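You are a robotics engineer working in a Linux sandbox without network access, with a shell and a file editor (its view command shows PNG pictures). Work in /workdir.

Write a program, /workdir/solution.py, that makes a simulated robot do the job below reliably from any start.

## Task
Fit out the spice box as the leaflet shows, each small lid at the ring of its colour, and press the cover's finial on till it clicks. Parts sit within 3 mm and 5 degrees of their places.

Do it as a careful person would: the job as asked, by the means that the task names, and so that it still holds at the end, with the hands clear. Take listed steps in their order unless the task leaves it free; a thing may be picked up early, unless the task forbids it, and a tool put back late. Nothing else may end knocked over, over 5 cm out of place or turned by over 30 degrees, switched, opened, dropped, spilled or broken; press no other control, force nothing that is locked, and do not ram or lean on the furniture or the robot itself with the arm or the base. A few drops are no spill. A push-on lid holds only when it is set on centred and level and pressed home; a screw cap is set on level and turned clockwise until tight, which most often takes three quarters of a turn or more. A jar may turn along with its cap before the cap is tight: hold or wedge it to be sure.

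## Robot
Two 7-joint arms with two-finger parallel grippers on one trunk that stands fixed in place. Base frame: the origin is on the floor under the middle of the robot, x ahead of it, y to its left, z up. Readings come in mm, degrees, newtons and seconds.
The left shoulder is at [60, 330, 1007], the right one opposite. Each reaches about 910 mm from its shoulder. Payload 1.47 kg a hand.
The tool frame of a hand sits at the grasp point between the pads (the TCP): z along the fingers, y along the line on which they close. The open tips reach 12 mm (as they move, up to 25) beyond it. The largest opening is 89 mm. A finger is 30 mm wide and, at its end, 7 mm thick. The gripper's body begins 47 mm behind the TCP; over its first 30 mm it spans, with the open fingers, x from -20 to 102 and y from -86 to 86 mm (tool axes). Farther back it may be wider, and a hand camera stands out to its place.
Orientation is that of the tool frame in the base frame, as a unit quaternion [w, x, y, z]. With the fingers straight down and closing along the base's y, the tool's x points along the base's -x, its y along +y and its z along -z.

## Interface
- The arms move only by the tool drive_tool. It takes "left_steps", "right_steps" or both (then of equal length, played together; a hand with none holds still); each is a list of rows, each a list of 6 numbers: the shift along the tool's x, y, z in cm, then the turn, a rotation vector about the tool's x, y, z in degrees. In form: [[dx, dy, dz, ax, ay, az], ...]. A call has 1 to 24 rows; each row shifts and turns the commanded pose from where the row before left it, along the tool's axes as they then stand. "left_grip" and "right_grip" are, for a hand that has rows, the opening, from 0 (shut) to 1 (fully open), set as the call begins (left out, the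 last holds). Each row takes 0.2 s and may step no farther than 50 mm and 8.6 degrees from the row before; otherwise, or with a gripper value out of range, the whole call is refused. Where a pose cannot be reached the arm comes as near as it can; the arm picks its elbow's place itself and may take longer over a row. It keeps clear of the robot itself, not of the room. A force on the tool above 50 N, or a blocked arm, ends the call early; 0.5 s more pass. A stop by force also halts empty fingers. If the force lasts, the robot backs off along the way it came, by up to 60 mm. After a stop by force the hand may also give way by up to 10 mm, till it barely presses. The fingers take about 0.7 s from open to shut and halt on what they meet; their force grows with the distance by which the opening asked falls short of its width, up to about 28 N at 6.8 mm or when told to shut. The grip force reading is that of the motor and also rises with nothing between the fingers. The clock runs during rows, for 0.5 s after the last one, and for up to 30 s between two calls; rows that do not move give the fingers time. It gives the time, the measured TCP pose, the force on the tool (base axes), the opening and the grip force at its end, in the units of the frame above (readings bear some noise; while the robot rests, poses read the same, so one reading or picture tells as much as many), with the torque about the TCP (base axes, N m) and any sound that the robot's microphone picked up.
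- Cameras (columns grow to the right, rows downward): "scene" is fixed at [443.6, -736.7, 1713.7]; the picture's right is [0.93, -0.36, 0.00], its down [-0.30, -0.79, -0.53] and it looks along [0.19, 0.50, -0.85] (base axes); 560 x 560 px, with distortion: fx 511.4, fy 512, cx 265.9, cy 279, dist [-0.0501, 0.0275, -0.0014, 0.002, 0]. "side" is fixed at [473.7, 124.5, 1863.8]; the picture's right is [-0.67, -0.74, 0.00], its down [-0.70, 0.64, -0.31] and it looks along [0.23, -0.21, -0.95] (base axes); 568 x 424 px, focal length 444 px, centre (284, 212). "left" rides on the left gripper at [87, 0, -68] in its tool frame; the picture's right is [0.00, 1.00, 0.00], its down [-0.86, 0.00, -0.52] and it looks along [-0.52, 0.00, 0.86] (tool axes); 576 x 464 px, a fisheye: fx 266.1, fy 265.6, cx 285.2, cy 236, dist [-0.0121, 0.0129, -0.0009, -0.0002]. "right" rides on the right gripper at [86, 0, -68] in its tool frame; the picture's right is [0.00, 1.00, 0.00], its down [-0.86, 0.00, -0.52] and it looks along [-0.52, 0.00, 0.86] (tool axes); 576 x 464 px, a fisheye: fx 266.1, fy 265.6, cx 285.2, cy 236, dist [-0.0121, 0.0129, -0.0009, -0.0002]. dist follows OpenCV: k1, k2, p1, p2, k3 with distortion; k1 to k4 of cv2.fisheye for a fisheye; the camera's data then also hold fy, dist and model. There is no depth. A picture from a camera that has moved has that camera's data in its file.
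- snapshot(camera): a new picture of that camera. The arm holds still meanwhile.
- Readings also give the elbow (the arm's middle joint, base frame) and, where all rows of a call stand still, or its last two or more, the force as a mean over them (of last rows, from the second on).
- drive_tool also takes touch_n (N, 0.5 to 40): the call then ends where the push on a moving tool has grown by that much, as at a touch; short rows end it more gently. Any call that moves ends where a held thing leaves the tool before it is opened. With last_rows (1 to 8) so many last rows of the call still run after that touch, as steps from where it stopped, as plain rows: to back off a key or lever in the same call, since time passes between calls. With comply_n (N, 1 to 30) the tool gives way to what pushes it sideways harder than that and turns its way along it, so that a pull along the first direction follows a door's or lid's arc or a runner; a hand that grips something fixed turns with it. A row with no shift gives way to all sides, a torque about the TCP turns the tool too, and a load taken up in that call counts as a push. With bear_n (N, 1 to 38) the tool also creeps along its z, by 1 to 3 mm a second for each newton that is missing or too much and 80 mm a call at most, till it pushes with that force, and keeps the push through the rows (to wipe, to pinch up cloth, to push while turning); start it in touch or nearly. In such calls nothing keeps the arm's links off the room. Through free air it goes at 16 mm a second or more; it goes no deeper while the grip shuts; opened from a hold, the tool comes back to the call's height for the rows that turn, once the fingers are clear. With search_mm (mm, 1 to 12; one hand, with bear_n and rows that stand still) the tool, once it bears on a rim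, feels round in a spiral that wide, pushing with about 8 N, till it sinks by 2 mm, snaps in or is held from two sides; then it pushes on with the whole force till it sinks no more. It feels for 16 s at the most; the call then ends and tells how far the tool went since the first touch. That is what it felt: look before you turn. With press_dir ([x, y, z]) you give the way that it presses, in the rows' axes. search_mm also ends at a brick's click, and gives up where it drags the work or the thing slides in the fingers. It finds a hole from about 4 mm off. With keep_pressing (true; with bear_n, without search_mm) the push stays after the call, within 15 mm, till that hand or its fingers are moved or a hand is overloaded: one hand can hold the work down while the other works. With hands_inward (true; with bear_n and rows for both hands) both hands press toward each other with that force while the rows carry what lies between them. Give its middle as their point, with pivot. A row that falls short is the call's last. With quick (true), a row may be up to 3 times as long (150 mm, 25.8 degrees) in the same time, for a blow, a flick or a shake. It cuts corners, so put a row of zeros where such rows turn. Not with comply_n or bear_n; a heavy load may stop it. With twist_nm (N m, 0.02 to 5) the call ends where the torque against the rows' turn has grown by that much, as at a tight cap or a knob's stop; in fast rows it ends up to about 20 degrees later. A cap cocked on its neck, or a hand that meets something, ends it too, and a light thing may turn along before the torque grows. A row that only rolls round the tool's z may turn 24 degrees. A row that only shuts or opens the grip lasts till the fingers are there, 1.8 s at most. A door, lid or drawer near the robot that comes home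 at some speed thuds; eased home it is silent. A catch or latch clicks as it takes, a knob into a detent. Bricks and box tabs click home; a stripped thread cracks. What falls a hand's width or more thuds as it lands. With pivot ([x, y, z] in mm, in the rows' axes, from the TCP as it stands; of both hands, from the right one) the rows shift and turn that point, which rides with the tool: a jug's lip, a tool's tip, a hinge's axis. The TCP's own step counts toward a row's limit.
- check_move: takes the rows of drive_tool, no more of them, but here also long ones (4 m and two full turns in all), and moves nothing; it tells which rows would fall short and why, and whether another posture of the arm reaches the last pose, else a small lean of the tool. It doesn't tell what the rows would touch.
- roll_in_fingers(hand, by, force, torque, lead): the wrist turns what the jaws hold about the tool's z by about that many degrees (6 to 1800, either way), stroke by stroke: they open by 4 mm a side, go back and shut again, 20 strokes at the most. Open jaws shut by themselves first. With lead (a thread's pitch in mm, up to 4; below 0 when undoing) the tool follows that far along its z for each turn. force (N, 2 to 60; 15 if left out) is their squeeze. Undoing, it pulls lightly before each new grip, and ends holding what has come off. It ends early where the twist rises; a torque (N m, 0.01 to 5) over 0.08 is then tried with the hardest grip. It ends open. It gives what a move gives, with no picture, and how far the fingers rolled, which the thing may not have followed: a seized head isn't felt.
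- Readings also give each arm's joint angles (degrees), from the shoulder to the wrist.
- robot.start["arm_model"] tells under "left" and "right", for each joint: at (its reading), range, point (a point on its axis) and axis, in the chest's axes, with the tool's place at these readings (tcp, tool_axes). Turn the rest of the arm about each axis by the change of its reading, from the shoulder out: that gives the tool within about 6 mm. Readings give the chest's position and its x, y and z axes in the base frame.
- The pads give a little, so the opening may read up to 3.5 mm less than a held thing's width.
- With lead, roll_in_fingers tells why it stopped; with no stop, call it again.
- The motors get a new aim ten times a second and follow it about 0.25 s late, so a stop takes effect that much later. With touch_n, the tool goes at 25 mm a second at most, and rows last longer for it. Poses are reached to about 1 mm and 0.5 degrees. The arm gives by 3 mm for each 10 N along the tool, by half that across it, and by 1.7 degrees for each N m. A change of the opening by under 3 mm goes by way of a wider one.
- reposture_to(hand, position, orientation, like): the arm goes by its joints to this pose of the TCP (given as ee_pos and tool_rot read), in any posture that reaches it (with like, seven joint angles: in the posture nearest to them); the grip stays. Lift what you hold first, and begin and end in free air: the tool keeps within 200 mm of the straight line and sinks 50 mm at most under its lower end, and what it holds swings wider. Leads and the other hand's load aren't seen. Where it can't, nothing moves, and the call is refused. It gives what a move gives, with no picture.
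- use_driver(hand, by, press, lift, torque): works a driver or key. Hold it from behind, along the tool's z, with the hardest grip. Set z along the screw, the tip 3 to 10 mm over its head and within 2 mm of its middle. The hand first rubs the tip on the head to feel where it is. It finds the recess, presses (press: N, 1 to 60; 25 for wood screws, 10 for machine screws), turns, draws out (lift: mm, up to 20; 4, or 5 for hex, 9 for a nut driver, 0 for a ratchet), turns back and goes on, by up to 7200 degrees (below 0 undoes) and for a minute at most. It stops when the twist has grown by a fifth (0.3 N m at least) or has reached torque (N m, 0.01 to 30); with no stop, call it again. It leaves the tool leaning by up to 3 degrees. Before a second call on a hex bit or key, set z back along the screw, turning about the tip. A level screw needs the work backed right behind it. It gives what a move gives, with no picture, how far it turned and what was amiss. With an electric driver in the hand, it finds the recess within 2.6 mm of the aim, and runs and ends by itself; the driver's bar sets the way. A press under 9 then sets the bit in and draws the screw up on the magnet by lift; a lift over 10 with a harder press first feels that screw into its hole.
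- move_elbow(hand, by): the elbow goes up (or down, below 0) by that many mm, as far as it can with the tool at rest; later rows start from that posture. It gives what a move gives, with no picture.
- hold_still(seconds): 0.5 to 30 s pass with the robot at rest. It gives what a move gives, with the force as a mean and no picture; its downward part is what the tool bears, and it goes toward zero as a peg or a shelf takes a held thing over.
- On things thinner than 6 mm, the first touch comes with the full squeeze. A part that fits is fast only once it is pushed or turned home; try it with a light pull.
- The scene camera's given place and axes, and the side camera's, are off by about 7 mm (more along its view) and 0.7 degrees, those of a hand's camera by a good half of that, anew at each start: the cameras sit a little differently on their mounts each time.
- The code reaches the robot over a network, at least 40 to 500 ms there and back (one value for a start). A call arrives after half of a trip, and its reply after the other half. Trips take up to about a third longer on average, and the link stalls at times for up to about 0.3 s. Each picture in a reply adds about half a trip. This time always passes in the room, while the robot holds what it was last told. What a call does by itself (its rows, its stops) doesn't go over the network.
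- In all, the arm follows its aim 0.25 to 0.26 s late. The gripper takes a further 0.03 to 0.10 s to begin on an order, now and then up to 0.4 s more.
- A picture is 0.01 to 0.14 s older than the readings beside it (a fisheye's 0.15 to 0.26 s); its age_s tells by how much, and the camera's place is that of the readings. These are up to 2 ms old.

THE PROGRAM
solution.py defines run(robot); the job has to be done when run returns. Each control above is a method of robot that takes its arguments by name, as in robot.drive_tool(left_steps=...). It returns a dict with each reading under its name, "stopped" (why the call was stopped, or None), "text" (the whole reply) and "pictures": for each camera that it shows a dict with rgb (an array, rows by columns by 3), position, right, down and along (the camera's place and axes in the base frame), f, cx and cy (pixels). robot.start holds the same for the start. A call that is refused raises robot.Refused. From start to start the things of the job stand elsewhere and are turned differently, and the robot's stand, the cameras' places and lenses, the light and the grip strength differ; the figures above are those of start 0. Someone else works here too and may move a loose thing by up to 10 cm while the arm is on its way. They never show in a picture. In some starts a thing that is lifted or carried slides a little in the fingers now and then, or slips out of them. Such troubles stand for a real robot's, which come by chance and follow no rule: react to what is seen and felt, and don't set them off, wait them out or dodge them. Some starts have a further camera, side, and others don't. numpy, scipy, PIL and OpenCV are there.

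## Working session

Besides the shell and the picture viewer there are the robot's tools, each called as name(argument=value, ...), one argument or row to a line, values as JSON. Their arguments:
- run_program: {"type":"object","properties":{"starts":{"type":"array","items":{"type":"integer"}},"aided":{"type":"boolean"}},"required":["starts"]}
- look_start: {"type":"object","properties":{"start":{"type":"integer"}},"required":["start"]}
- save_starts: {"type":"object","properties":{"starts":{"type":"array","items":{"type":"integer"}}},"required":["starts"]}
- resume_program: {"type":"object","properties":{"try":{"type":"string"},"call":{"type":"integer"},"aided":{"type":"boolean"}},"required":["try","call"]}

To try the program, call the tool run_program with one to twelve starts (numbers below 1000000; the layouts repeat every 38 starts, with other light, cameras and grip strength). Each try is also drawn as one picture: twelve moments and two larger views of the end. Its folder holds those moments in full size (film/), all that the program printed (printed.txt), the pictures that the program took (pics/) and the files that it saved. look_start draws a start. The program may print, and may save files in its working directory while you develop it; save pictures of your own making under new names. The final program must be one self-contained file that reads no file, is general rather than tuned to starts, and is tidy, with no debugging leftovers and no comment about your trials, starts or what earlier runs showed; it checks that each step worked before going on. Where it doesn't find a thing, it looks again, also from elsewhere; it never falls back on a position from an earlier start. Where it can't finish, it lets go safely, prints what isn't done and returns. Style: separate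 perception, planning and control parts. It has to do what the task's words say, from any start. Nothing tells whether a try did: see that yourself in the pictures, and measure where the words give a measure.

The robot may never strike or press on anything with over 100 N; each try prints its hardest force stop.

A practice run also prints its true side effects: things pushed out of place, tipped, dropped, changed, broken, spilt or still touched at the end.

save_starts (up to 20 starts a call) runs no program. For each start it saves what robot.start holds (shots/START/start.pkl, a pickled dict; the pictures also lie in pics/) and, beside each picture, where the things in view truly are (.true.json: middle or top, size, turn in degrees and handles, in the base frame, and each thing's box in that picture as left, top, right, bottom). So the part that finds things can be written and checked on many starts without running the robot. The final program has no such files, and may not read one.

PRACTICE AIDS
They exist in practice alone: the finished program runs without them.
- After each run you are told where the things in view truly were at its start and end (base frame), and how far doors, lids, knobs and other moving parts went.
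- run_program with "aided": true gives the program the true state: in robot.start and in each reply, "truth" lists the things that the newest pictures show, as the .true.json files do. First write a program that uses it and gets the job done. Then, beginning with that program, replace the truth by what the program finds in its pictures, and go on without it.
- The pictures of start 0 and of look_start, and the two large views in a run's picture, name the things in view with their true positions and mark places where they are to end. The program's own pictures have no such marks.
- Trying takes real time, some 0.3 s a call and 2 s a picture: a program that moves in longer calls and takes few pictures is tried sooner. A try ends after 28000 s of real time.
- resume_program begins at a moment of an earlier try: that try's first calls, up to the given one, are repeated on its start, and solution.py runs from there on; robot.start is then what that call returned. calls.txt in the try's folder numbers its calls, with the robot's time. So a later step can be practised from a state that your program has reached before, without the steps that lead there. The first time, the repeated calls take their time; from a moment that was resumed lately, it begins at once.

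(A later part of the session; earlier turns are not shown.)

View /workdir/v/m0.png

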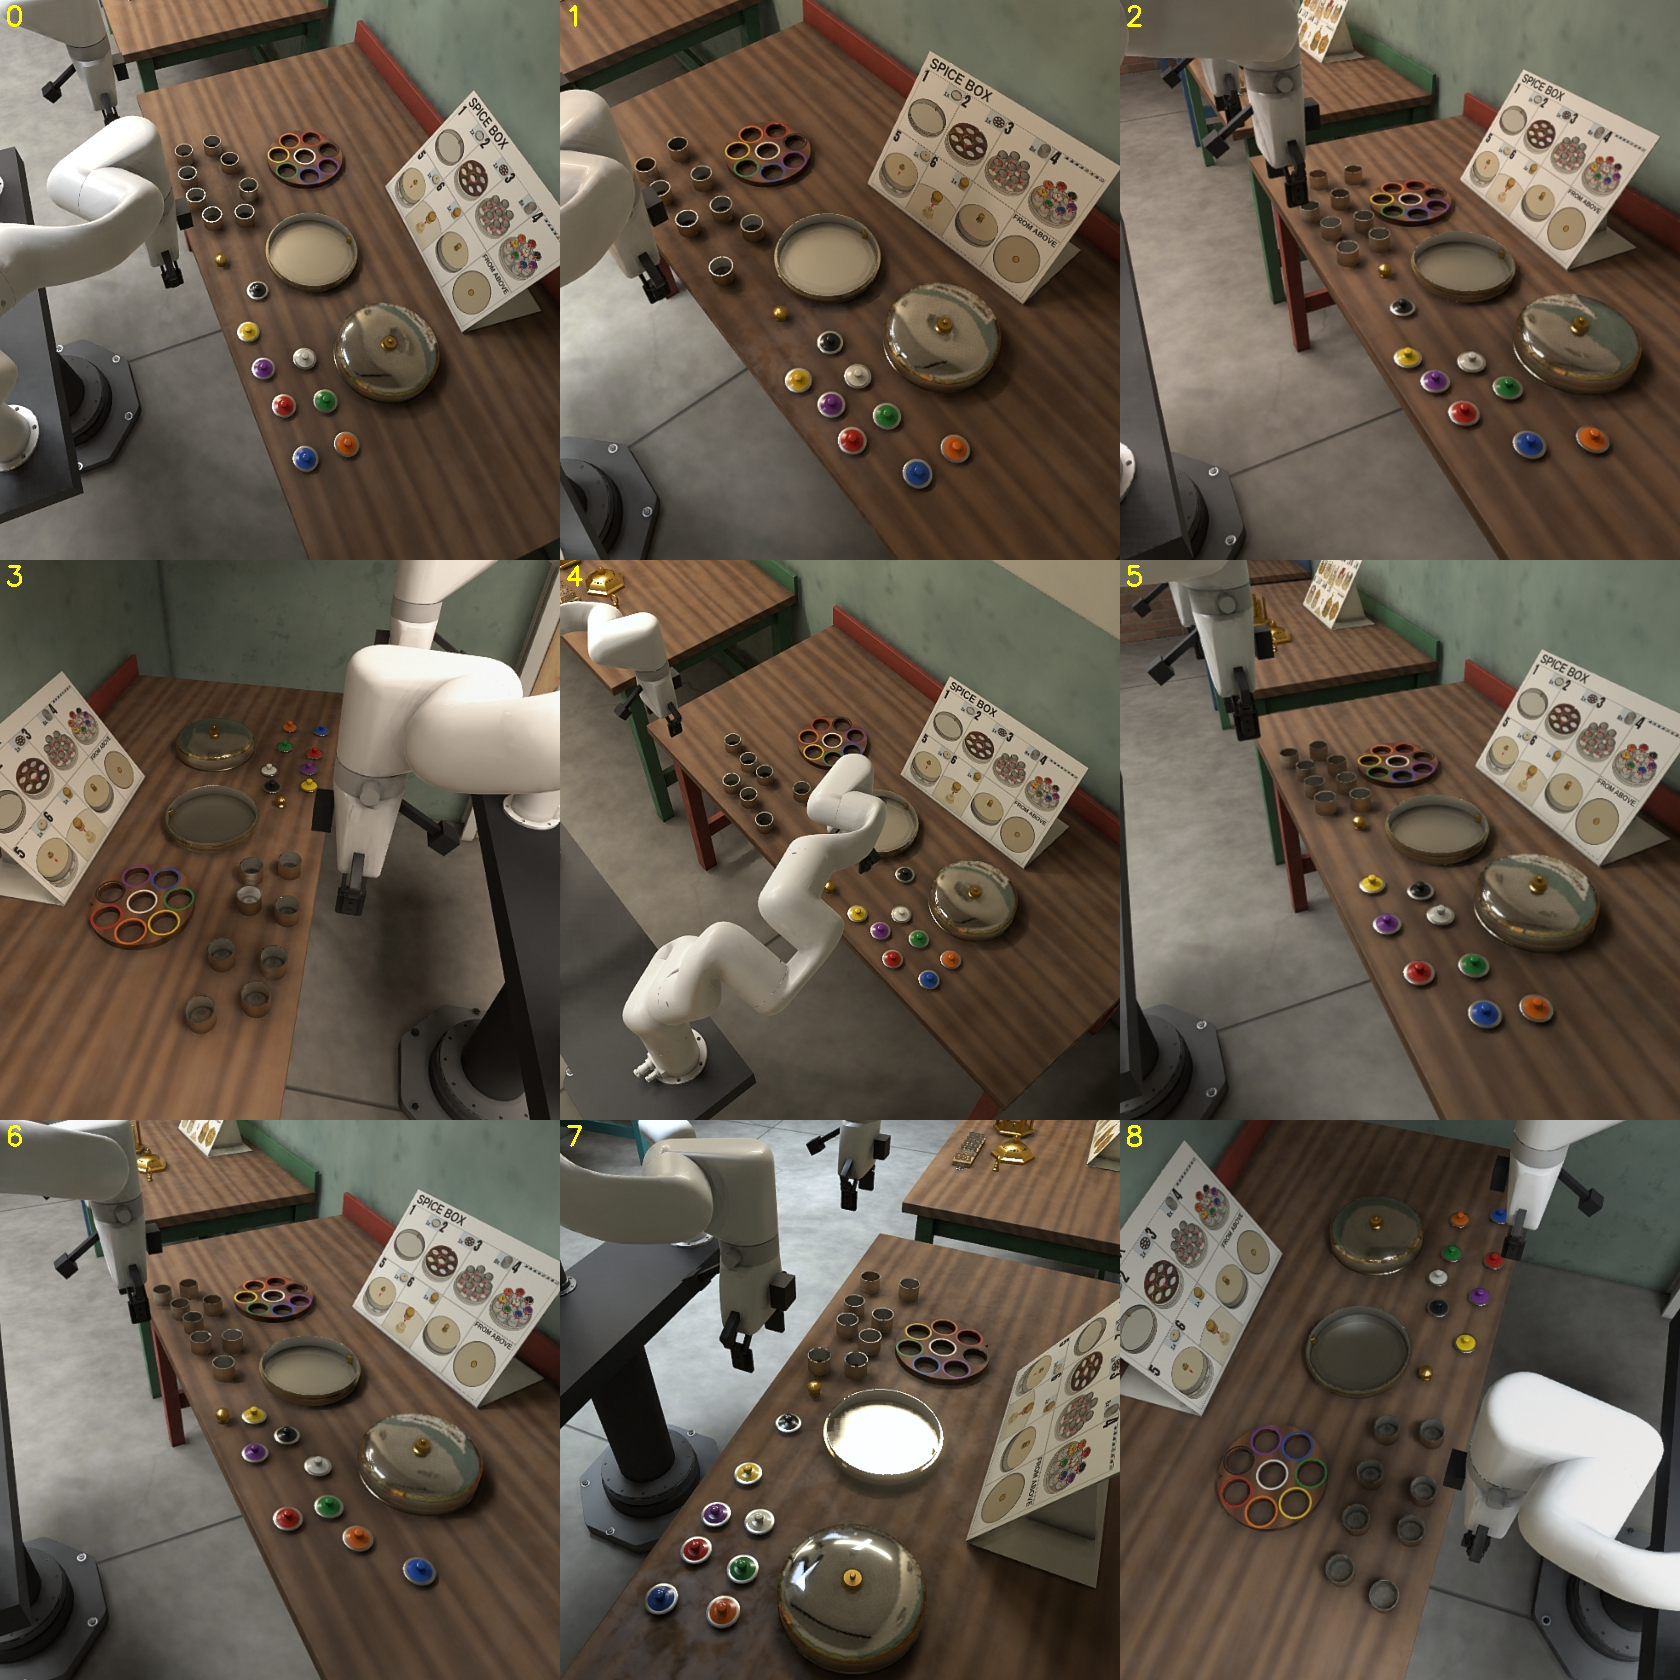

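View /workdir/v/m9.png

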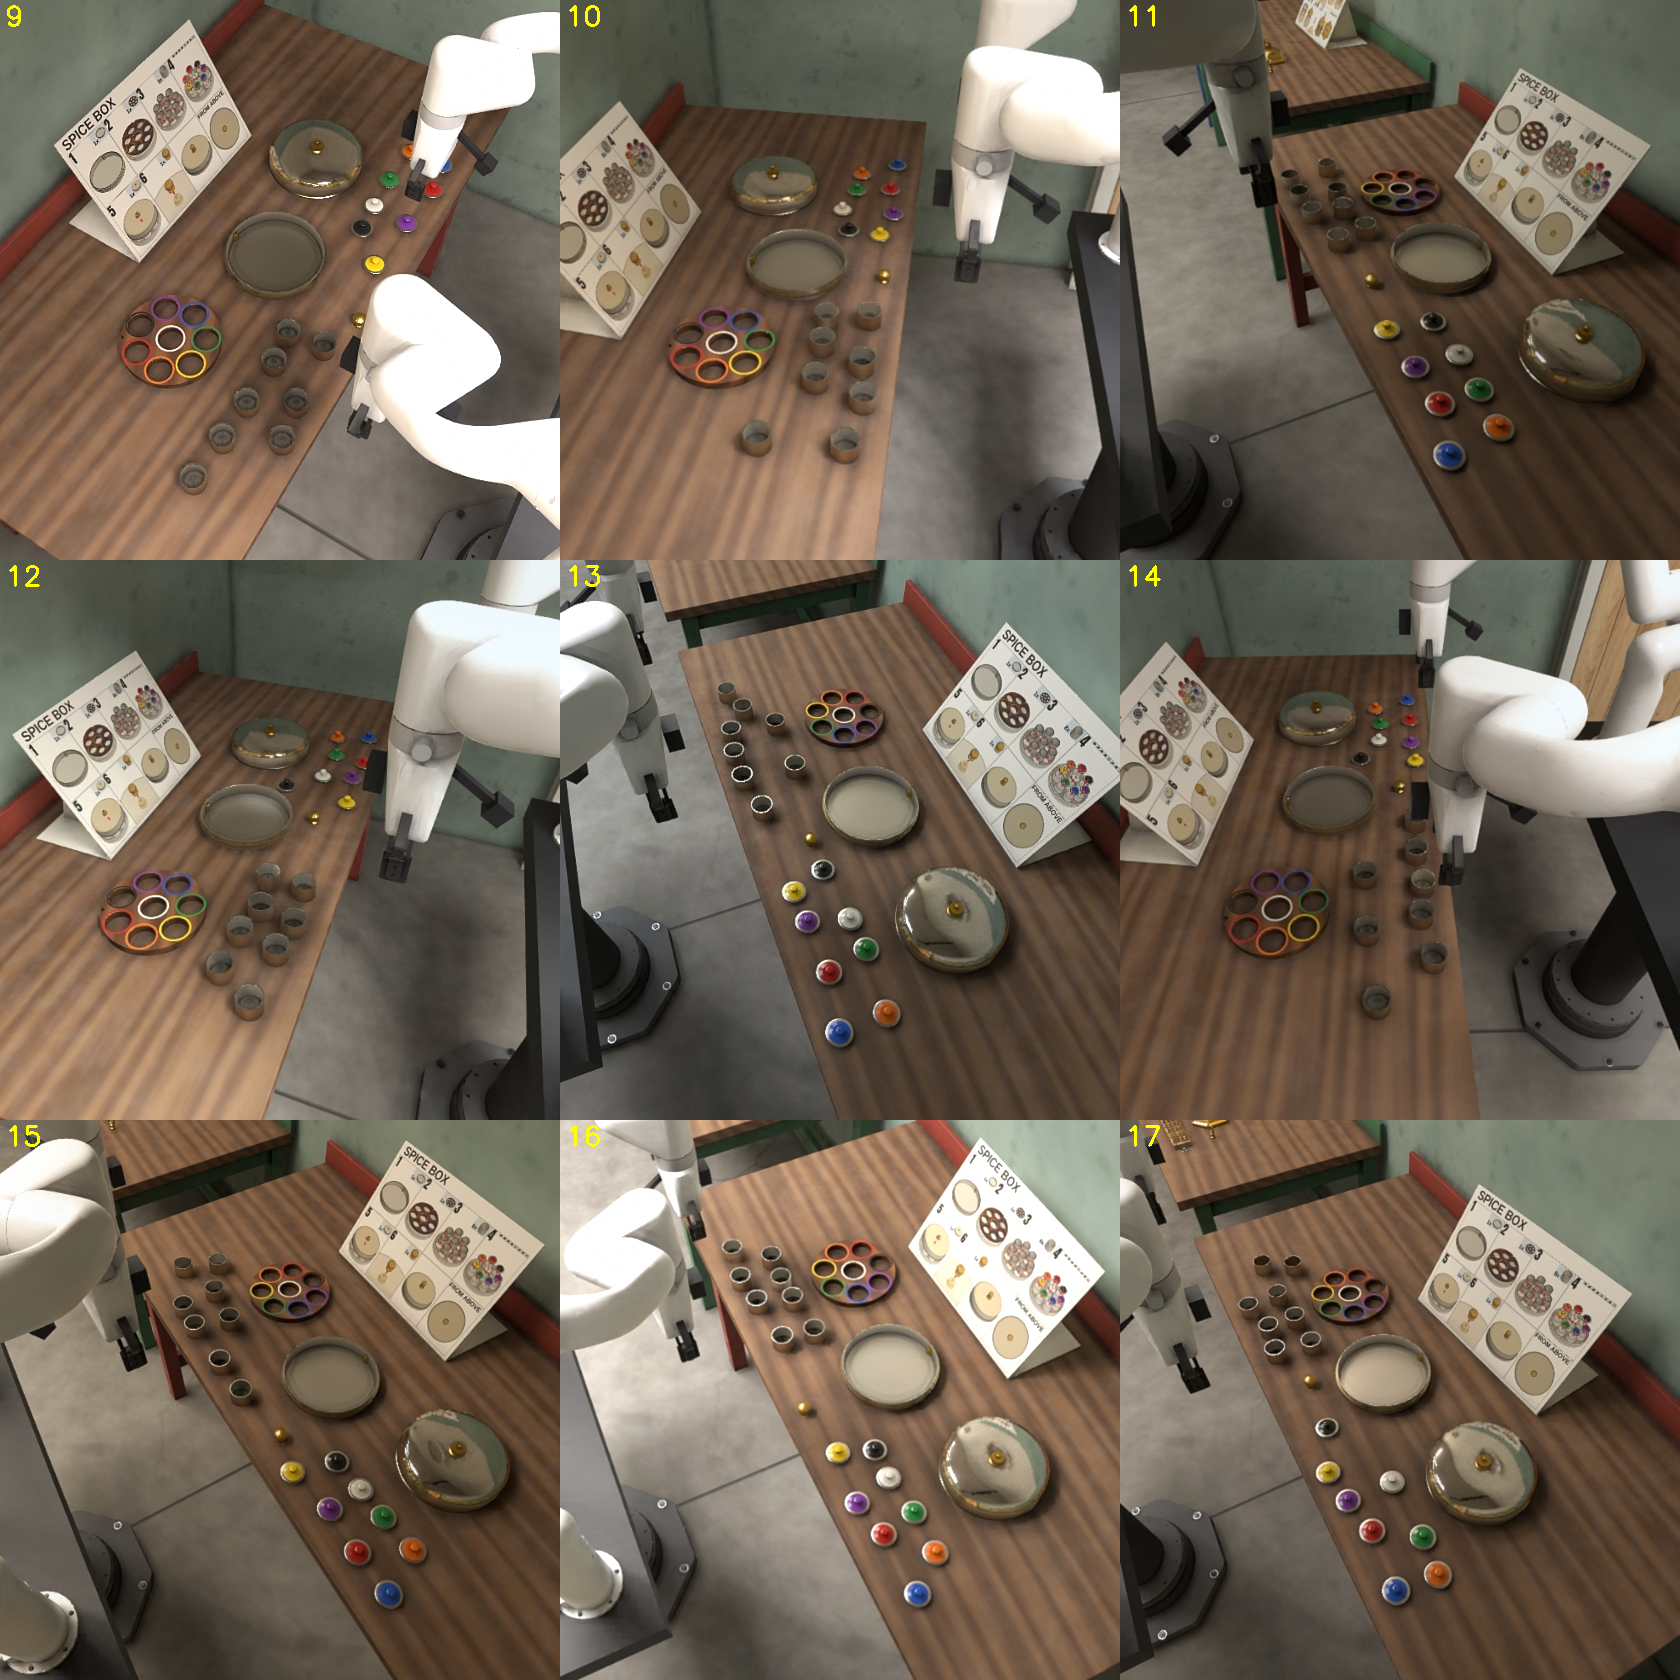

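View /workdir/v/m18.png

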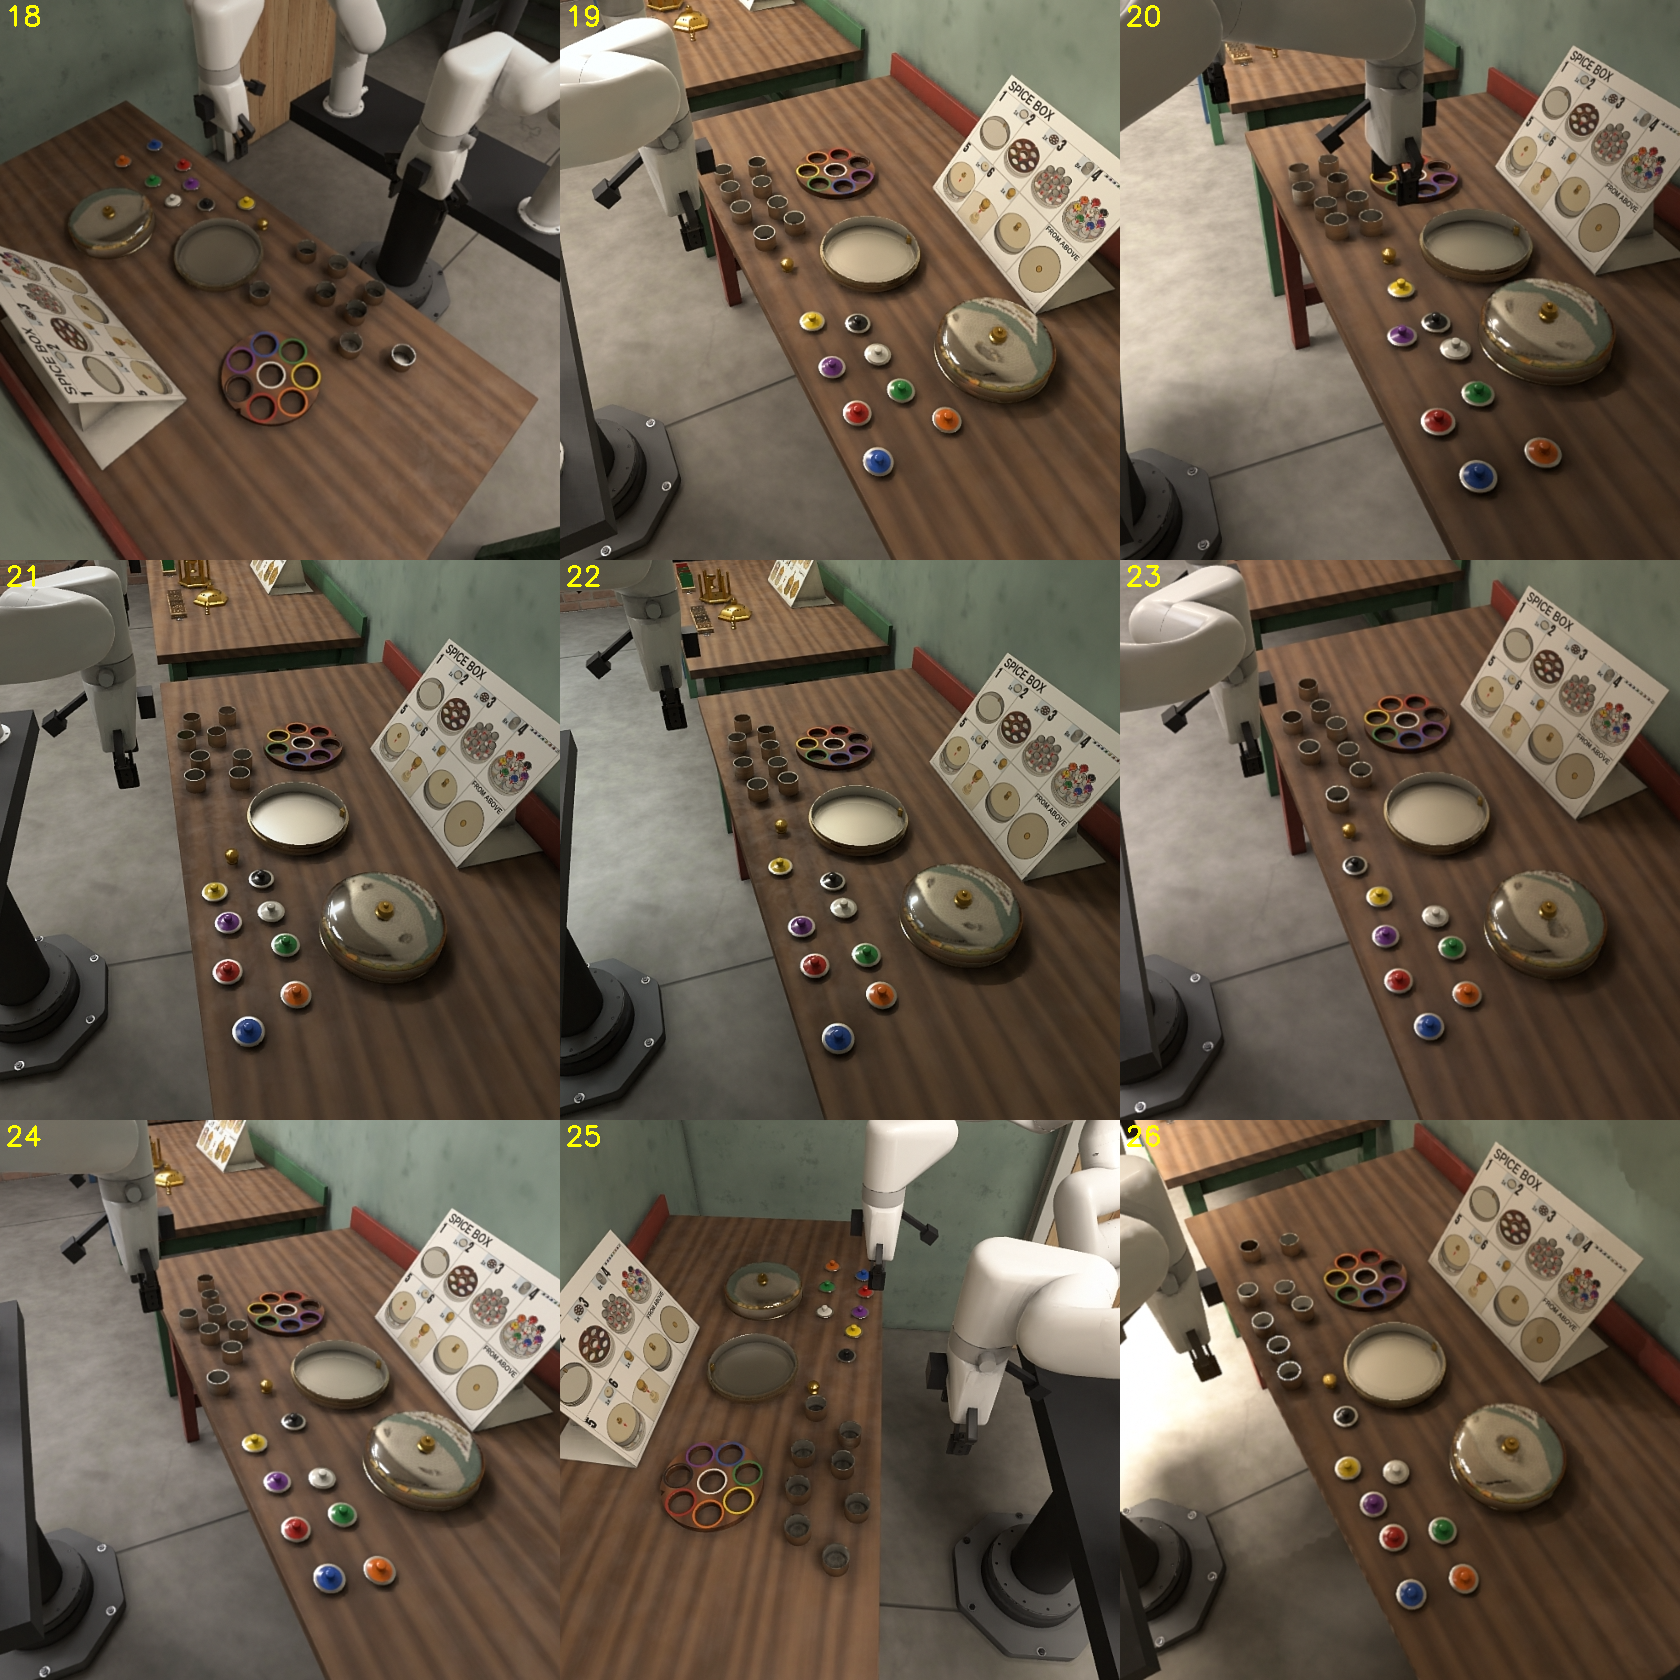

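```bash
cd /workdir; python3 -c "
import json,glob,collections,pickle,numpy as np
A=collections.defaultdict(list)
for s in range(38):
    d=pickle.load(open(f'shots/{s}/start.pkl','rb'))
    print(s,list(d['pictures']),d['left_ee_pos'],d['right_ee_pos'],d['chest position'],d['chest axes'][0],d['pictures']['scene']['position'],d['pictures']['left']['f'],d['pictures']['left']['rgb'].shape,d['pictures']['scene']['rgb'].shape, d['right_tool_rot'])
    T={}
    for c in ['scene','side','left','right']:
        try: d=json.load(open(f'shots/{s}/pics/000_{c}.true.json'))
        except: continue
        for t in d['things']: T[(t['name'],tuple(t['centre']))]=t
    for k,t in T.items(): A[k[0]].append(t['centre']+[t['yaw']]+t['foot_top_z'])
for k,v in A.items():
    v=np.array(v); print(k,len(v),v.min(0),v.max(0))
"

```

```text
0 ['scene', 'right', 'left', 'side'] [435.3, 157.7, 1008.4] [450.4, -222.6, 999.8] [-0.0, -0.0, 1007.0] [1.0, -0.0004, 0.0] [ 443.6 -736.7 1713.7] 266.1 (464, 576, 3) (560, 560, 3) [0.0, 0.001, 1.0, 0.0]
1 ['scene', 'right', 'left', 'side'] [438.8, 147.2, 1015.7] [430.7, -169.6, 1032.2] [0.0, -0.0, 1006.9] [1.0, -0.0004, 0.0] [ 356.5 -689.8 1686.6] 266.1 (464, 576, 3) (560, 560, 3) [0.0, 0.001, 1.0, 0.0]
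2 ['scene', 'right', 'left', 'side'] [427.2, 178.4, 1017.2] [437.6, -150.4, 1021.8] [-0.1, 0.1, 1007.1] [1.0, -0.0004, 0.0] [ 251.  -858.4 1416. ] 266.1 (464, 576, 3) (560, 560, 3) [0.0, 0.0, 1.0, 0.0]
3 ['scene', 'right', 'left', 'side'] [470.9, 208.3, 1002.7] [421.0, -192.2, 1045.7] [-0.1, 0.2, 1006.9] [1.0, -0.0004, 0.0] [ 504.6  640.  1443.5] 266.1 (464, 576, 3) (560, 560, 3) [0.001, 0.001, 1.0, 0.0]
4 ['scene', 'right', 'left', 'side'] [457.9, 250.7, 1038.6] [576.0, -283.9, 977.2] [0.1, -0.2, 1006.9] [1.0, -0.0004, 0.0] [ -33.1 -943.3 2288.2] 266.1 (464, 576, 3) (560, 560, 3) [0.0, 0.0, 1.0, 0.0]
5 ['scene', 'right', 'left', 'side'] [410.9, 212.7, 1063.3] [419.1, -196.3, 1080.8] [-0.1, -0.1, 1007.0] [1.0, -0.0004, 0.0] [ 329.9 -934.5 1411.6] 266.1 (464, 576, 3) (560, 560, 3) [0.0, 0.001, 1.0, 0.0]
6 ['scene', 'right', 'left', 'side'] [443.5, 132.1, 1014.9] [439.9, -143.8, 993.5] [-0.0, -0.2, 1007.0] [1.0, -0.0004, 0.0] [ 335.9 -968.9 1482.5] 266.1 (464, 576, 3) (560, 560, 3) [0.0, 0.0, 1.0, 0.0]
7 ['scene', 'right', 'left', 'side'] [565.2, 236.6, 993.6] [598.6, -251.9, 984.1] [-0.1, 0.2, 1006.9] [1.0, -0.0004, 0.0] [ 944.7 -819.2 1514.8] 266.1 (464, 576, 3) (560, 560, 3) [0.0, 0.0, 1.0, 0.0]
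8 ['scene', 'right', 'left', 'side'] [481.6, 171.8, 985.9] [529.6, -280.8, 1017.8] [-0.0, -0.1, 1007.1] [1.0, -0.0004, 0.0] [ 517.5  419.  1698.1] 266.1 (464, 576, 3) (560, 560, 3) [0.0, 0.001, 1.0, 0.0]
9 ['scene', 'right', 'left', 'side'] [433.3, 162.7, 1029.7] [550.2, -284.0, 1000.3] [-0.1, -0.1, 1007.1] [1.0, -0.0004, 0.0] [ 347.4  594.  1974. ] 266.1 (464, 576, 3) (560, 560, 3) [0.0, 0.0, 1.0, 0.0]
10 ['scene', 'right', 'left', 'side'] [439.0, 146.9, 1057.2] [409.5, -215.4, 1027.3] [-0.0, -0.2, 1007.0] [1.0, -0.0004, 0.0] [ 504.7  915.3 1646.4] 266.1 (464, 576, 3) (560, 560, 3) [0.0, 0.0, 1.0, 0.0]
11 ['scene', 'right', 'left', 'side'] [433.0, 164.0, 1066.9] [416.8, -201.6, 1051.4] [-0.0, 0.0, 1006.8] [1.0, -0.0004, 0.0] [ 313.8 -851.4 1442.2] 266.1 (464, 576, 3) (560, 560, 3) [0.001, 0.001, 1.0, 0.0]
12 ['scene', 'right', 'left', 'side'] [430.1, 170.5, 1043.3] [364.8, -141.9, 1080.2] [0.1, 0.1, 1007.2] [1.0, -0.0004, 0.0] [ 436.2  664.5 1453.7] 266.1 (464, 576, 3) (560, 560, 3) [0.0, 0.0, 1.0, 0.0]
13 ['scene', 'right', 'left', 'side'] [439.2, 145.3, 1055.6] [413.2, -208.3, 1049.6] [0.0, 0.1, 1007.2] [1.0, -0.0004, 0.0] [ 474.1 -729.8 1639. ] 266.1 (464, 576, 3) (560, 560, 3) [0.001, 0.001, 1.0, 0.0]
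14 ['scene', 'right', 'left', 'side'] [561.3, 195.5, 977.5] [561.2, -281.5, 996.2] [-0.1, 0.2, 1007.1] [1.0, -0.0004, 0.0] [ 647.8  640.6 1500. ] 266.1 (464, 576, 3) (560, 560, 3) [0.001, 0.001, 1.0, 0.0]
15 ['scene', 'right', 'left', 'side'] [439.1, 146.8, 1059.4] [371.9, -122.6, 1077.5] [-0.1, -0.1, 1007.0] [1.0, -0.0004, 0.0] [ 308.  -648.1 1630.8] 266.1 (464, 576, 3) (560, 560, 3) [0.0, 0.001, 1.0, 0.0]
16 ['scene', 'right', 'left', 'side'] [490.4, 211.0, 980.9] [373.8, -116.6, 1066.1] [-0.1, -0.1, 1006.9] [1.0, -0.0004, 0.0] [ 315.3 -839.  1982. ] 266.1 (464, 576, 3) (560, 560, 3) [0.0, 0.0, 1.0, 0.0]
17 ['scene', 'right', 'left', 'side'] [452.9, 220.4, 1054.0] [419.0, -196.6, 1041.0] [0.1, 0.2, 1006.9] [1.0, -0.0004, 0.0] [ 462.5 -755.6 1610.1] 266.1 (464, 576, 3) (560, 560, 3) [0.001, 0.001, 1.0, 0.0]
18 ['scene', 'right', 'left', 'side'] [496.0, 168.8, 981.1] [627.5, -217.0, 981.8] [0.1, 0.0, 1007.1] [1.0, 0.0, 0.0] [1113.1  400.5 1583.6] 266.1 (464, 576, 3) (560, 560, 3) [0.001, 0.0, 1.0, 0.0]
19 ['scene', 'right', 'left', 'side'] [433.6, 161.5, 1050.3] [410.8, -213.2, 1025.0] [-0.0, 0.2, 1007.1] [1.0, -0.0004, 0.0] [ 339.9 -849.9 1544.4] 266.1 (464, 576, 3) (560, 560, 3) [0.0, 0.0, 1.0, 0.0]
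20 ['scene', 'right', 'left', 'side'] [430.3, 170.1, 1006.3] [618.0, -227.1, 978.7] [0.0, 0.1, 1007.0] [1.0, -0.0004, 0.0] [ 317.3 -958.3 1420.6] 266.1 (464, 576, 3) (560, 560, 3) [0.0, 0.001, 1.0, 0.0]
21 ['scene', 'right', 'left', 'side'] [464.5, 243.9, 1055.8] [462.9, -228.6, 987.2] [-0.1, -0.0, 1006.9] [1.0, -0.0004, 0.0] [ 534.8 -930.3 1458.6] 266.1 (464, 576, 3) (560, 560, 3) [0.001, 0.001, 1.0, 0.0]
22 ['scene', 'right', 'left', 'side'] [406.4, 221.4, 1082.9] [440.2, -142.8, 1061.9] [-0.0, -0.1, 1007.0] [1.0, -0.0004, 0.0] [ 439.8 -924.7 1450.7] 266.1 (464, 576, 3) (560, 560, 3) [0.0, 0.001, 1.0, 0.0]
23 ['scene', 'right', 'left', 'side'] [451.2, 207.2, 1027.2] [421.7, -190.9, 1060.9] [-0.2, -0.1, 1006.8] [1.0, -0.0004, 0.0] [  337.  -1042.4  1789.9] 266.1 (464, 576, 3) (560, 560, 3) [0.001, 0.001, 1.0, 0.0]
24 ['scene', 'right', 'left', 'side'] [476.6, 241.4, 1013.0] [439.6, -145.1, 1034.7] [-0.1, 0.0, 1007.0] [1.0, -0.0004, 0.0] [ 361.3 -862.6 1432. ] 266.1 (464, 576, 3) (560, 560, 3) [0.0, 0.001, 1.0, 0.0]
25 ['scene', 'right', 'left', 'side'] [433.3, 162.7, 996.3] [552.1, -220.1, 987.2] [-0.1, -0.1, 1006.9] [1.0, -0.0004, 0.0] [ 583.1  616.4 1550.5] 266.1 (464, 576, 3) (560, 560, 3) [0.0, 0.0, 1.0, 0.0]
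26 ['scene', 'right', 'left', 'side'] [423.4, 186.8, 1082.6] [428.6, -174.6, 1030.6] [-0.1, -0.1, 1007.1] [1.0, -0.0004, 0.0] [ 436.7 -726.8 1622.9] 266.1 (464, 576, 3) (560, 560, 3) [0.0, 0.0, 1.0, 0.0]
27 ['scene', 'right', 'left', 'side'] [427.5, 178.0, 1000.1] [423.3, -187.2, 1065.2] [0.1, 0.1, 1007.0] [1.0, -0.0004, 0.0] [ 438.8  670.  1405.4] 266.1 (464, 576, 3) (560, 560, 3) [0.001, 0.001, 1.0, 0.0]
28 ['scene', 'right', 'left', 'side'] [430.6, 169.4, 1028.8] [413.8, -207.5, 1079.7] [0.1, 0.1, 1006.9] [1.0, -0.0004, 0.0] [ 500.   635.8 1489. ] 266.1 (464, 576, 3) (560, 560, 3) [0.0, 0.001, 1.0, 0.0]
29 ['scene', 'right', 'left', 'side'] [406.5, 221.4, 1035.7] [408.5, -217.3, 1034.1] [-0.0, 0.1, 1006.8] [1.0, -0.0004, 0.0] [ 412.  -887.3 1603.9] 266.1 (464, 576, 3) (560, 560, 3) [0.001, 0.001, 1.0, 0.0]
30 ['scene', 'right', 'left', 'side'] [587.8, 290.2, 1005.6] [432.9, -164.4, 1072.5] [-0.1, -0.1, 1007.1] [1.0, -0.0004, 0.0] [ 416.4 -722.5 1628.4] 266.1 (464, 576, 3) (560, 560, 3) [0.001, 0.001, 1.0, 0.0]
31 ['scene', 'right', 'left', 'side'] [438.4, 148.3, 1065.6] [432.6, -164.0, 1033.2] [-0.0, 0.1, 1007.1] [1.0, -0.0004, 0.0] [ 521.  -730.7 1685.8] 266.1 (464, 576, 3) (560, 560, 3) [0.0, 0.001, 1.0, 0.0]
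32 ['scene', 'right', 'left', 'side'] [375.5, 111.3, 1074.8] [406.2, -222.0, 1081.9] [-0.1, -0.1, 1006.9] [1.0, -0.0004, 0.0] [ 327.6  601.8 1416.8] 266.1 (464, 576, 3) (560, 560, 3) [0.0, 0.0, 1.0, 0.0]
33 ['scene', 'right', 'left', 'side'] [432.5, 164.4, 1069.1] [575.8, -297.6, 1010.0] [0.0, -0.0, 1007.0] [1.0, -0.0004, 0.0] [ 615.6  590.5 1534.2] 266.1 (464, 576, 3) (560, 560, 3) [0.0, 0.001, 1.0, 0.0]
34 ['scene', 'right', 'left', 'side'] [461.3, 174.7, 987.0] [365.9, -139.7, 1079.4] [-0.0, 0.1, 1007.1] [1.0, -0.0004, 0.0] [ 253.2 -585.5 1680.9] 266.1 (464, 576, 3) (560, 560, 3) [0.0, 0.0, 1.0, 0.0]
35 ['scene', 'right', 'left', 'side'] [593.3, 190.9, 977.4] [424.5, -184.3, 1003.0] [0.0, 0.0, 1007.0] [1.0, -0.0004, 0.0] [ 448.3 -894.1 1454.5] 266.1 (464, 576, 3) (560, 560, 3) [0.0, 0.0, 1.0, 0.0]
36 ['scene', 'right', 'left', 'side'] [597.6, 232.3, 993.8] [413.2, -208.2, 1027.3] [0.0, -0.0, 1007.0] [1.0, -0.0004, 0.0] [ 550.5 -796.4 1690.9] 266.1 (464, 576, 3) (560, 560, 3) [0.0, 0.0, 1.0, 0.0]
37 ['scene', 'right', 'left', 'side'] [440.6, 141.5, 1009.4] [427.0, -178.4, 1041.7] [-0.2, -0.0, 1006.9] [1.0, -0.0004, 0.0] [ 488.9 -745.4 1692.7] 266.1 (464, 576, 3) (560, 560, 3) [0.0, 0.0, 1.0, 0.0]
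spice box 38 [ 731. -154.  755.  -94.  740.  770.] [ 819. -137.  755.  -83.  740.  770.]
wooden liner 38 [805.  90. 748. -88. 740. 756.] [887. 168. 748. -38. 740. 756.]
spice cup 266 [ 560. -122.  758. -124.  740.  776.] [730. 327. 758. -51. 740. 776.]
white cup lid 38 [ 649. -394.  753. -113.  740.  765.] [ 766. -324.  753.  -75.  740.  765.]
red cup lid 38 [ 564. -487.  753. -107.  740.  765.] [ 597. -455.  753.  -58.  740.  765.]
orange cup lid 38 [ 650. -598.  753. -117.  740.  765.] [ 728. -523.  753.  -59.  740.  765.]
yellow cup lid 38 [ 562. -325.  753. -118.  740.  765.] [ 643. -198.  753.  -56.  740.  765.]
green cup lid 38 [ 646. -511.  753. -117.  740.  765.] [ 694. -396.  753.  -70.  740.  765.]
blue cup lid 38 [ 564. -636.  753. -113.  740.  765.] [ 714. -542.  753.  -53.  740.  765.]
purple cup lid 38 [ 559. -420.  753. -111.  740.  765.] [ 624. -292.  753.  -59.  740.  765.]
```

```bash
cd /workdir; cat > kin.py <<'E'
import numpy as np,pickle
from scipy.spatial.transform import Rotation as Rot
from scipy.optimize import least_squares
d=pickle.load(open('shots/0/start.pkl','rb'))
M=d['arm_model']
def fk(h,q,full=False):
    m=M[h]; R=np.eye(3); t=np.zeros(3); pts=[]
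    for a,p,ax,qq in zip(m['at'],m['point'],m['axis'],q):
        p=np.array(p);ax=np.array(ax)/np.linalg.norm(ax)
        pts.append(R@p+t+[0,0,1007])
        r=Rot.from_rotvec(ax*np.radians(qq-a)).as_matrix()
        t=t+R@(p-r@p); R=R@r
    P=R@np.array(m['tcp'])+t+[0,0,1007]; A=R@np.array(m['tool_axes']).T
    return (P,A,pts) if full else (P,A)
def tool(az,tilt):
    a,t=np.radians([az,tilt])
    f=np.array([np.cos(a),np.sin(a),0]); up=np.array([0,0,1.])
    z=np.sin(t)*f-np.cos(t)*up; x=np.cos(t)*f+np.sin(t)*up
    return np.c_[x,np.cross(z,x),z]
def ik(h,P,A,q0):
    lo,hi=np.array(M[h]['range']).T
    def f(q):
        p,a=fk(h,q); return np.r_[p-P,300*Rot.from_matrix(A.T@a).as_rotvec(),0.001*(q-q0)]
    r=least_squares(f,q0,bounds=(lo,hi)); return r.x,np.linalg.norm(r.fun[:6])
if __name__=='__main__':
    for j4 in range(100,181,10):
        P,A,pts=fk('right',[0,0,0,j4,0,0,0],True); print(j4,np.linalg.norm(pts[4]-pts[1]))
    for tilt in (0,20,30,35,40,45,50,55):
        for r in range(700,900,5):
            q,e=ik('right',np.array([60+r,-330,775]),tool(0,tilt),np.array([0,60,0,130,0,40,0.]))
            if e>0.1: break
            ql=q
        print(tilt,r-5,ql.round())
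E
python3 kin.py
```

```text
100 508.5307707683216
110 471.70371249434515
120 431.3748486266395
130 387.8785313089991
140 341.58983276886624
150 292.93651794102783
160 242.43008984404298
170 190.75331914863884
180 139.05185056316094
0 720 [-0. 71.  0. 37. -0. 72.  0.]
20 800 [-0. 75.  0. 36. -0. 49.  0.]
30 835 [-0. 82.  0. 28. -0. 40.  0.]
35 845 [-0. 80.  0. 35. -0. 30.  0.]
40 855 [-0. 81.  0. 36. -0. 23.  0.]
45 865 [-0. 84.  0. 33. -0. 18.  0.]
50 870 [-0. 85.  0. 34. -0. 10.  0.]
55 875 [-0. 89.  0. 30. -0.  5.  0.]
```

```bash
cd /workdir; mkdir -p dev; cat > dev/base.py <<'E'
import numpy as np, pickle, time, cv2
from scipy.spatial.transform import Rotation as Rot
SH={'left':np.array([60,330,1007.]),'right':np.array([60,-330,1007.])}
def tool(az,tilt):
    a,t=np.radians([az,tilt])
    f=np.array([np.cos(a),np.sin(a),0]); up=np.array([0,0,1.])
    z=np.sin(t)*f-np.cos(t)*up; x=np.cos(t)*f+np.sin(t)*up
    return np.c_[x,np.cross(z,x),z]
def q2R(q): return Rot.from_quat([q[1],q[2],q[3],q[0]]).as_matrix()
def R2q(R):
    q=Rot.from_matrix(R).as_quat(); return [float(q[3]),float(q[0]),float(q[1]),float(q[2])]
class Bot:
    def __init__(s,robot):
        s.r=robot; s.last=robot.start; s.log=[]
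    def pose(s,h): return np.array(s.last[h+'_ee_pos'],float),q2R(s.last[h+'_tool_rot'])
    def rows(s,p0,R0,way,mm=40,deg=8):
        rows=[]
        for p1,R1 in way:
            rv=Rot.from_matrix(R0.T@R1).as_rotvec()
            n=max(1,int(np.ceil(max(np.linalg.norm(p1-p0)/mm,np.degrees(np.linalg.norm(rv))/deg))))
            d=(p1-p0)/n; dR=Rot.from_rotvec(rv/n).as_matrix()
            for i in range(n):
                rows.append([float(v) for v in np.r_[R0.T@d/10,np.degrees(rv/n)]]); R0=R0@dR
            p0=p1;R0=R1
        return rows
    def note(s,r,tag=''):
        s.last=r; return r
    def drive(s,h,rows,grip=None,**kw):
        a={h+'_steps':rows}
        if grip is not None: a[h+'_grip']=float(grip)
        return s.note(s.r.drive_tool(**a,**kw))
    def go(s,h,p,R=None,grip=None,mm=40,deg=8,still=0,**kw):
        p0,R0=s.pose(h); R=R0 if R is None else R; p=np.array(p,float)
        rows=s.rows(p0,R0,[(p,R)],mm,deg)+[[0]*6]*still
        for i in range(0,len(rows),24): r=s.drive(h,rows[i:i+24],grip,**kw)
        p1,R1=s.pose(h)
        print(f"{r['clock']:.1f} go {h} {p.round(1)} err {(p1-p).round(1)} {np.degrees(Rot.from_matrix(R1@R.T).as_rotvec()).round(2)} F {r[h+'_force']} M {r[h+'_moment']} open {r[h+'_opening']} {r[h+'_grip_force']} q {r[h+'_joint angles']} stop {r['stopped']} pics {list(r.get('pictures',{}))}")
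        return r
    def grip(s,h,g):
        r=s.drive(h,[[0]*6],g); print(f"{r['clock']:.1f} grip {h} {g} -> {r[h+'_opening']} {r[h+'_grip_force']} F {r[h+'_force']} {s.pose(h)[0]}"); return r
    def snap(s,c,tag):
        r=s.r.snapshot(camera=c)
        s.log.append((tag,c,r,s.last)); return r
    def save(s): pickle.dump(s.log,open('log.pkl','wb'))
def azim(h,p): return np.degrees(np.arctan2(p[1]-SH[h][1],p[0]-SH[h][0]))
E
cat > dev/e1.py <<'E'
def run(robot):
    b=Bot(robot)
    print([t['name'] for t in robot.start['truth']] if isinstance(robot.start['truth'],list) else robot.start['truth'])
    for h,y in (('left',250),('right',-330)):
        p,R=b.pose(h)
        t=time.time()
        r=b.note(robot.reposture_to(hand=h,position=[560,y,980],orientation=R2q(tool(0,35))))
        print(r['text'],time.time()-t)
    def look(h,x,y,z,tag,tilt=35,az=None):
        R=tool(azim(h,(x,y)) if az is None else az,tilt)
        c=np.array([x,y,z])-R@np.array([87,0,-68])
        t=time.time()
        r=b.go(h,c,R); t1=time.time()
        r=b.snap(h,tag); print(tag,t1-t,time.time()-t1,r['clock'],[ (t['name'],t['centre'],t['size'],t['foot_top_z']) for t in r.get('truth',[]) if 'cup' not in t['name'] or 'black' in t['name']])
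        return r
    r=look('right',680,-400,1100,'rover'); print(r['text']); print(b.last['text']); print(b.last.keys())
    look('right',600,-460,910,'lids')
    look('right',790,-430,980,'cover')
    look('right',700,-430,920,'coverside',tilt=55)
    look('right',770,-150,920,'box')
    look('right',600,-100,910,'finial')
    look('right',530,-130,860,'finialside',tilt=50,az=35)
    b.go('right',[500,-400,1000],tool(0,35))
    look('left',700,130,1100,'lover')
    look('left',850,130,910,'liner')
    look('left',640,130,920,'cups')
    look('left',900,-60,1000,'leaflet',tilt=65)
    b.save()
E
cat dev/base.py dev/e1.py > solution.py
```

```text
(no output)
```

run_program(
  starts=[0],
  aided=true,
)

```text
start 0: the program crashed; ended at 8 s after 4 calls; force stops 0; side effects: none; picture: runs/003_start0/film.png
truly, at the start (base frame, mm): spice box middle [770.0, -150.0, 755.0], turned -90.0 degrees; wooden liner middle [873.0, 129.0, 748.0], turned -64.0 degrees; spice cup middle [584.0, 243.0, 758.0], turned -67.0 degrees; white cup lid middle [655.0, -383.0, 753.0], turned -85.0 degrees; spice cup middle [570.0, 164.0, 758.0], turned -79.0 degrees; red cup lid middle [578.0, -459.0, 753.0], turned -105.0 degrees; spice cup middle [569.0, 88.0, 758.0], turned -95.0 degrees; orange cup lid middle [660.0, -570.0, 753.0], turned -93.0 degrees; spice cup middle [588.0, 17.0, 758.0], turned -87.0 degrees; yellow cup lid middle [568.0, -285.0, 753.0], turned -93.0 degrees; spice cup middle [661.0, 248.0, 758.0], turned -91.0 degrees; green cup lid middle [657.0, -479.0, 753.0], turned -80.0 degrees; spice cup middle [684.0, 172.0, 758.0], turned -112.0 degrees; blue cup lid middle [578.0, -566.0, 753.0], turned -62.0 degrees; spice cup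 middle [699.0, 72.0, 758.0], turned -74.0 degrees; purple cup lid middle [568.0, -373.0, 753.0], turned -93.0 degrees
truly, at the end (base frame, mm): spice box middle [770.0, -150.0, 755.0], turned -90.0 degrees; wooden liner middle [873.0, 129.0, 748.0], turned -64.0 degrees; spice cup middle [584.0, 243.0, 758.0], turned -67.0 degrees; white cup lid middle [655.0, -383.0, 753.0], turned -85.0 degrees; spice cup middle [570.0, 164.0, 758.0], turned -79.0 degrees; red cup lid middle [578.0, -459.0, 753.0], turned -105.0 degrees; spice cup middle [569.0, 88.0, 758.0], turned -95.0 degrees; orange cup lid middle [660.0, -570.0, 753.0], turned -93.0 degrees; spice cup middle [588.0, 17.0, 758.0], turned -87.0 degrees; yellow cup lid middle [568.0, -285.0, 753.0], turned -93.0 degrees; spice cup middle [661.0, 248.0, 758.0], turned -91.0 degrees; green cup lid middle [657.0, -479.0, 753.0], turned -80.0 degrees; spice cup middle [684.0, 172.0, 758.0], turned -112.0 degrees; blue cup lid middle [578.0, -566.0, 753.0], turned -62.0 degrees; spice cup middle [699.0, 72.0, 758.0], turned -74.0 degrees; purple cup lid middle [568.0, -373.0, 753.0], turned -93.0 degrees
 cup lid', 'spice cup', 'red cup lid', 'spice cup', 'orange cup lid', 'spice cup', 'yellow cup lid', 'spice cup', 'green cup lid', 'spice cup', 'blue cup lid', 'spice cup', 'purple cup lid']
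clock: 3.3
left_ee_pos: [559.6, 250.1, 979.6]
left_tool_rot: [-0.001, 0.955, -0.001, 0.298]
left_force: [-0.3, 0.0, -0.3]
left_moment: [0.01, 0.02, 0.02]
left_opening: 88.8
left_grip_force: 0.0
left_joint angles: [-60.7, -31.6, 70.5, 137.9, 52.4, 26.0, -26.6]
left_elbow: [33.1, 187.6, 1268.6]
right_ee_pos: [450.4, -222.6, 999.8]
right_tool_rot: [0.0, 0.001, 1.0, 0.0]
right_force: [0.5, -0.4, 0.1]
right_moment: [-0.03, 0.02, -0.01]
right_opening: 88.9
right_grip_force: 0.1
right_joint angles: [89.4, -33.5, -61.1, 124.0, -29.9, 75.8, -139.0]
right_elbow: [105.8, -468.9, 1262.0]
chest position: [-0.0, -0.0, 1007.0]
chest axes: [[1.0, 0.0, 0.0], [0.0, 1.0, 0.0], [0.0, 0.0, 1.0]] 2.9322926998138428
clock: 6.4
left_ee_pos: [560.0, 250.2, 979.9]
left_tool_rot: [0.0, 0.954, -0.001, 0.299]
left_force: [-0.7, 0.5, -0.6]
left_moment: [-0.03, 0.04, -0.02]
left_opening: 88.8
left_grip_force: 0.0
left_joint angles: [-60.8, -31.5, 70.5, 137.9, 52.4, 26.0, -26.7]
left_elbow: [38.9, 186.6, 1267.9]
right_ee_pos: [560.4, -329.7, 980.0]
right_tool_rot: [-0.001, 0.954, -0.001, 0.299]
right_force: [-0.8, -0.1, 0.7]
right_moment: [0.0, 0.01, -0.01]
right_opening: 88.9
right_grip_force: 0.0
right_joint angles: [-30.4, -14.4, 31.9, 142.6, 22.1, 15.9, -16.3]
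right_elbow: [49.5, -290.7, 1301.7]
chest position: [-0.0, -0.0, 1007.0]
chest axes: [[1.0, 0.0, 0.0], [0.0, 1.0, 0.0], [0.0, 0.0, 1.0]] 2.8791956901550293
7.7 go right [ 647.9 -396.4  994.4] err [ 1.8 -0.1  0.8] [-0.37 -0.18 -0.04] F [-0.6, 0.4, 0.0] M [0.0, 0.02, 0.01] open 88.9 0.0 q [-41.3, 3.9, 34.9, 123.6, -6.7, 18.1, 4.9] stop None pics []
Traceback (most recent call last):
  File "solution.py", line 61, in run
    r=look('right',680,-400,1100,'rover'); print(r['text']); print(b.last['text']); print(b.last.keys())
  File "solution.py", line 59, in look
    r=b.snap(h,tag); print(tag,t1-t,time.time()-t1,r['clock'],[ (t['name'],t['centre'],t['size'],t['foot_top_z']) for t in r.get('truth',[]) if 'cup' not in t['name'] or 'black' in t['name']])
                                                   ~^^^^^^^^^
KeyError: 'clock'
```

```bash
cd /workdir; sed -i "s/time.time()-t1,r\['clock'\],/time.time()-t1,list(r),/" dev/e1.py; cat dev/base.py dev/e1.py > solution.py; ls runs/003_start0; cat runs/003_start0/calls.txt
```

```text
calls.txt
film
film.png
pics
printed.txt
solution.py
1 3.3 s reposture_to
2 6.4 s reposture_to
3 7.7 s drive_tool
4 7.8 s snapshot
```

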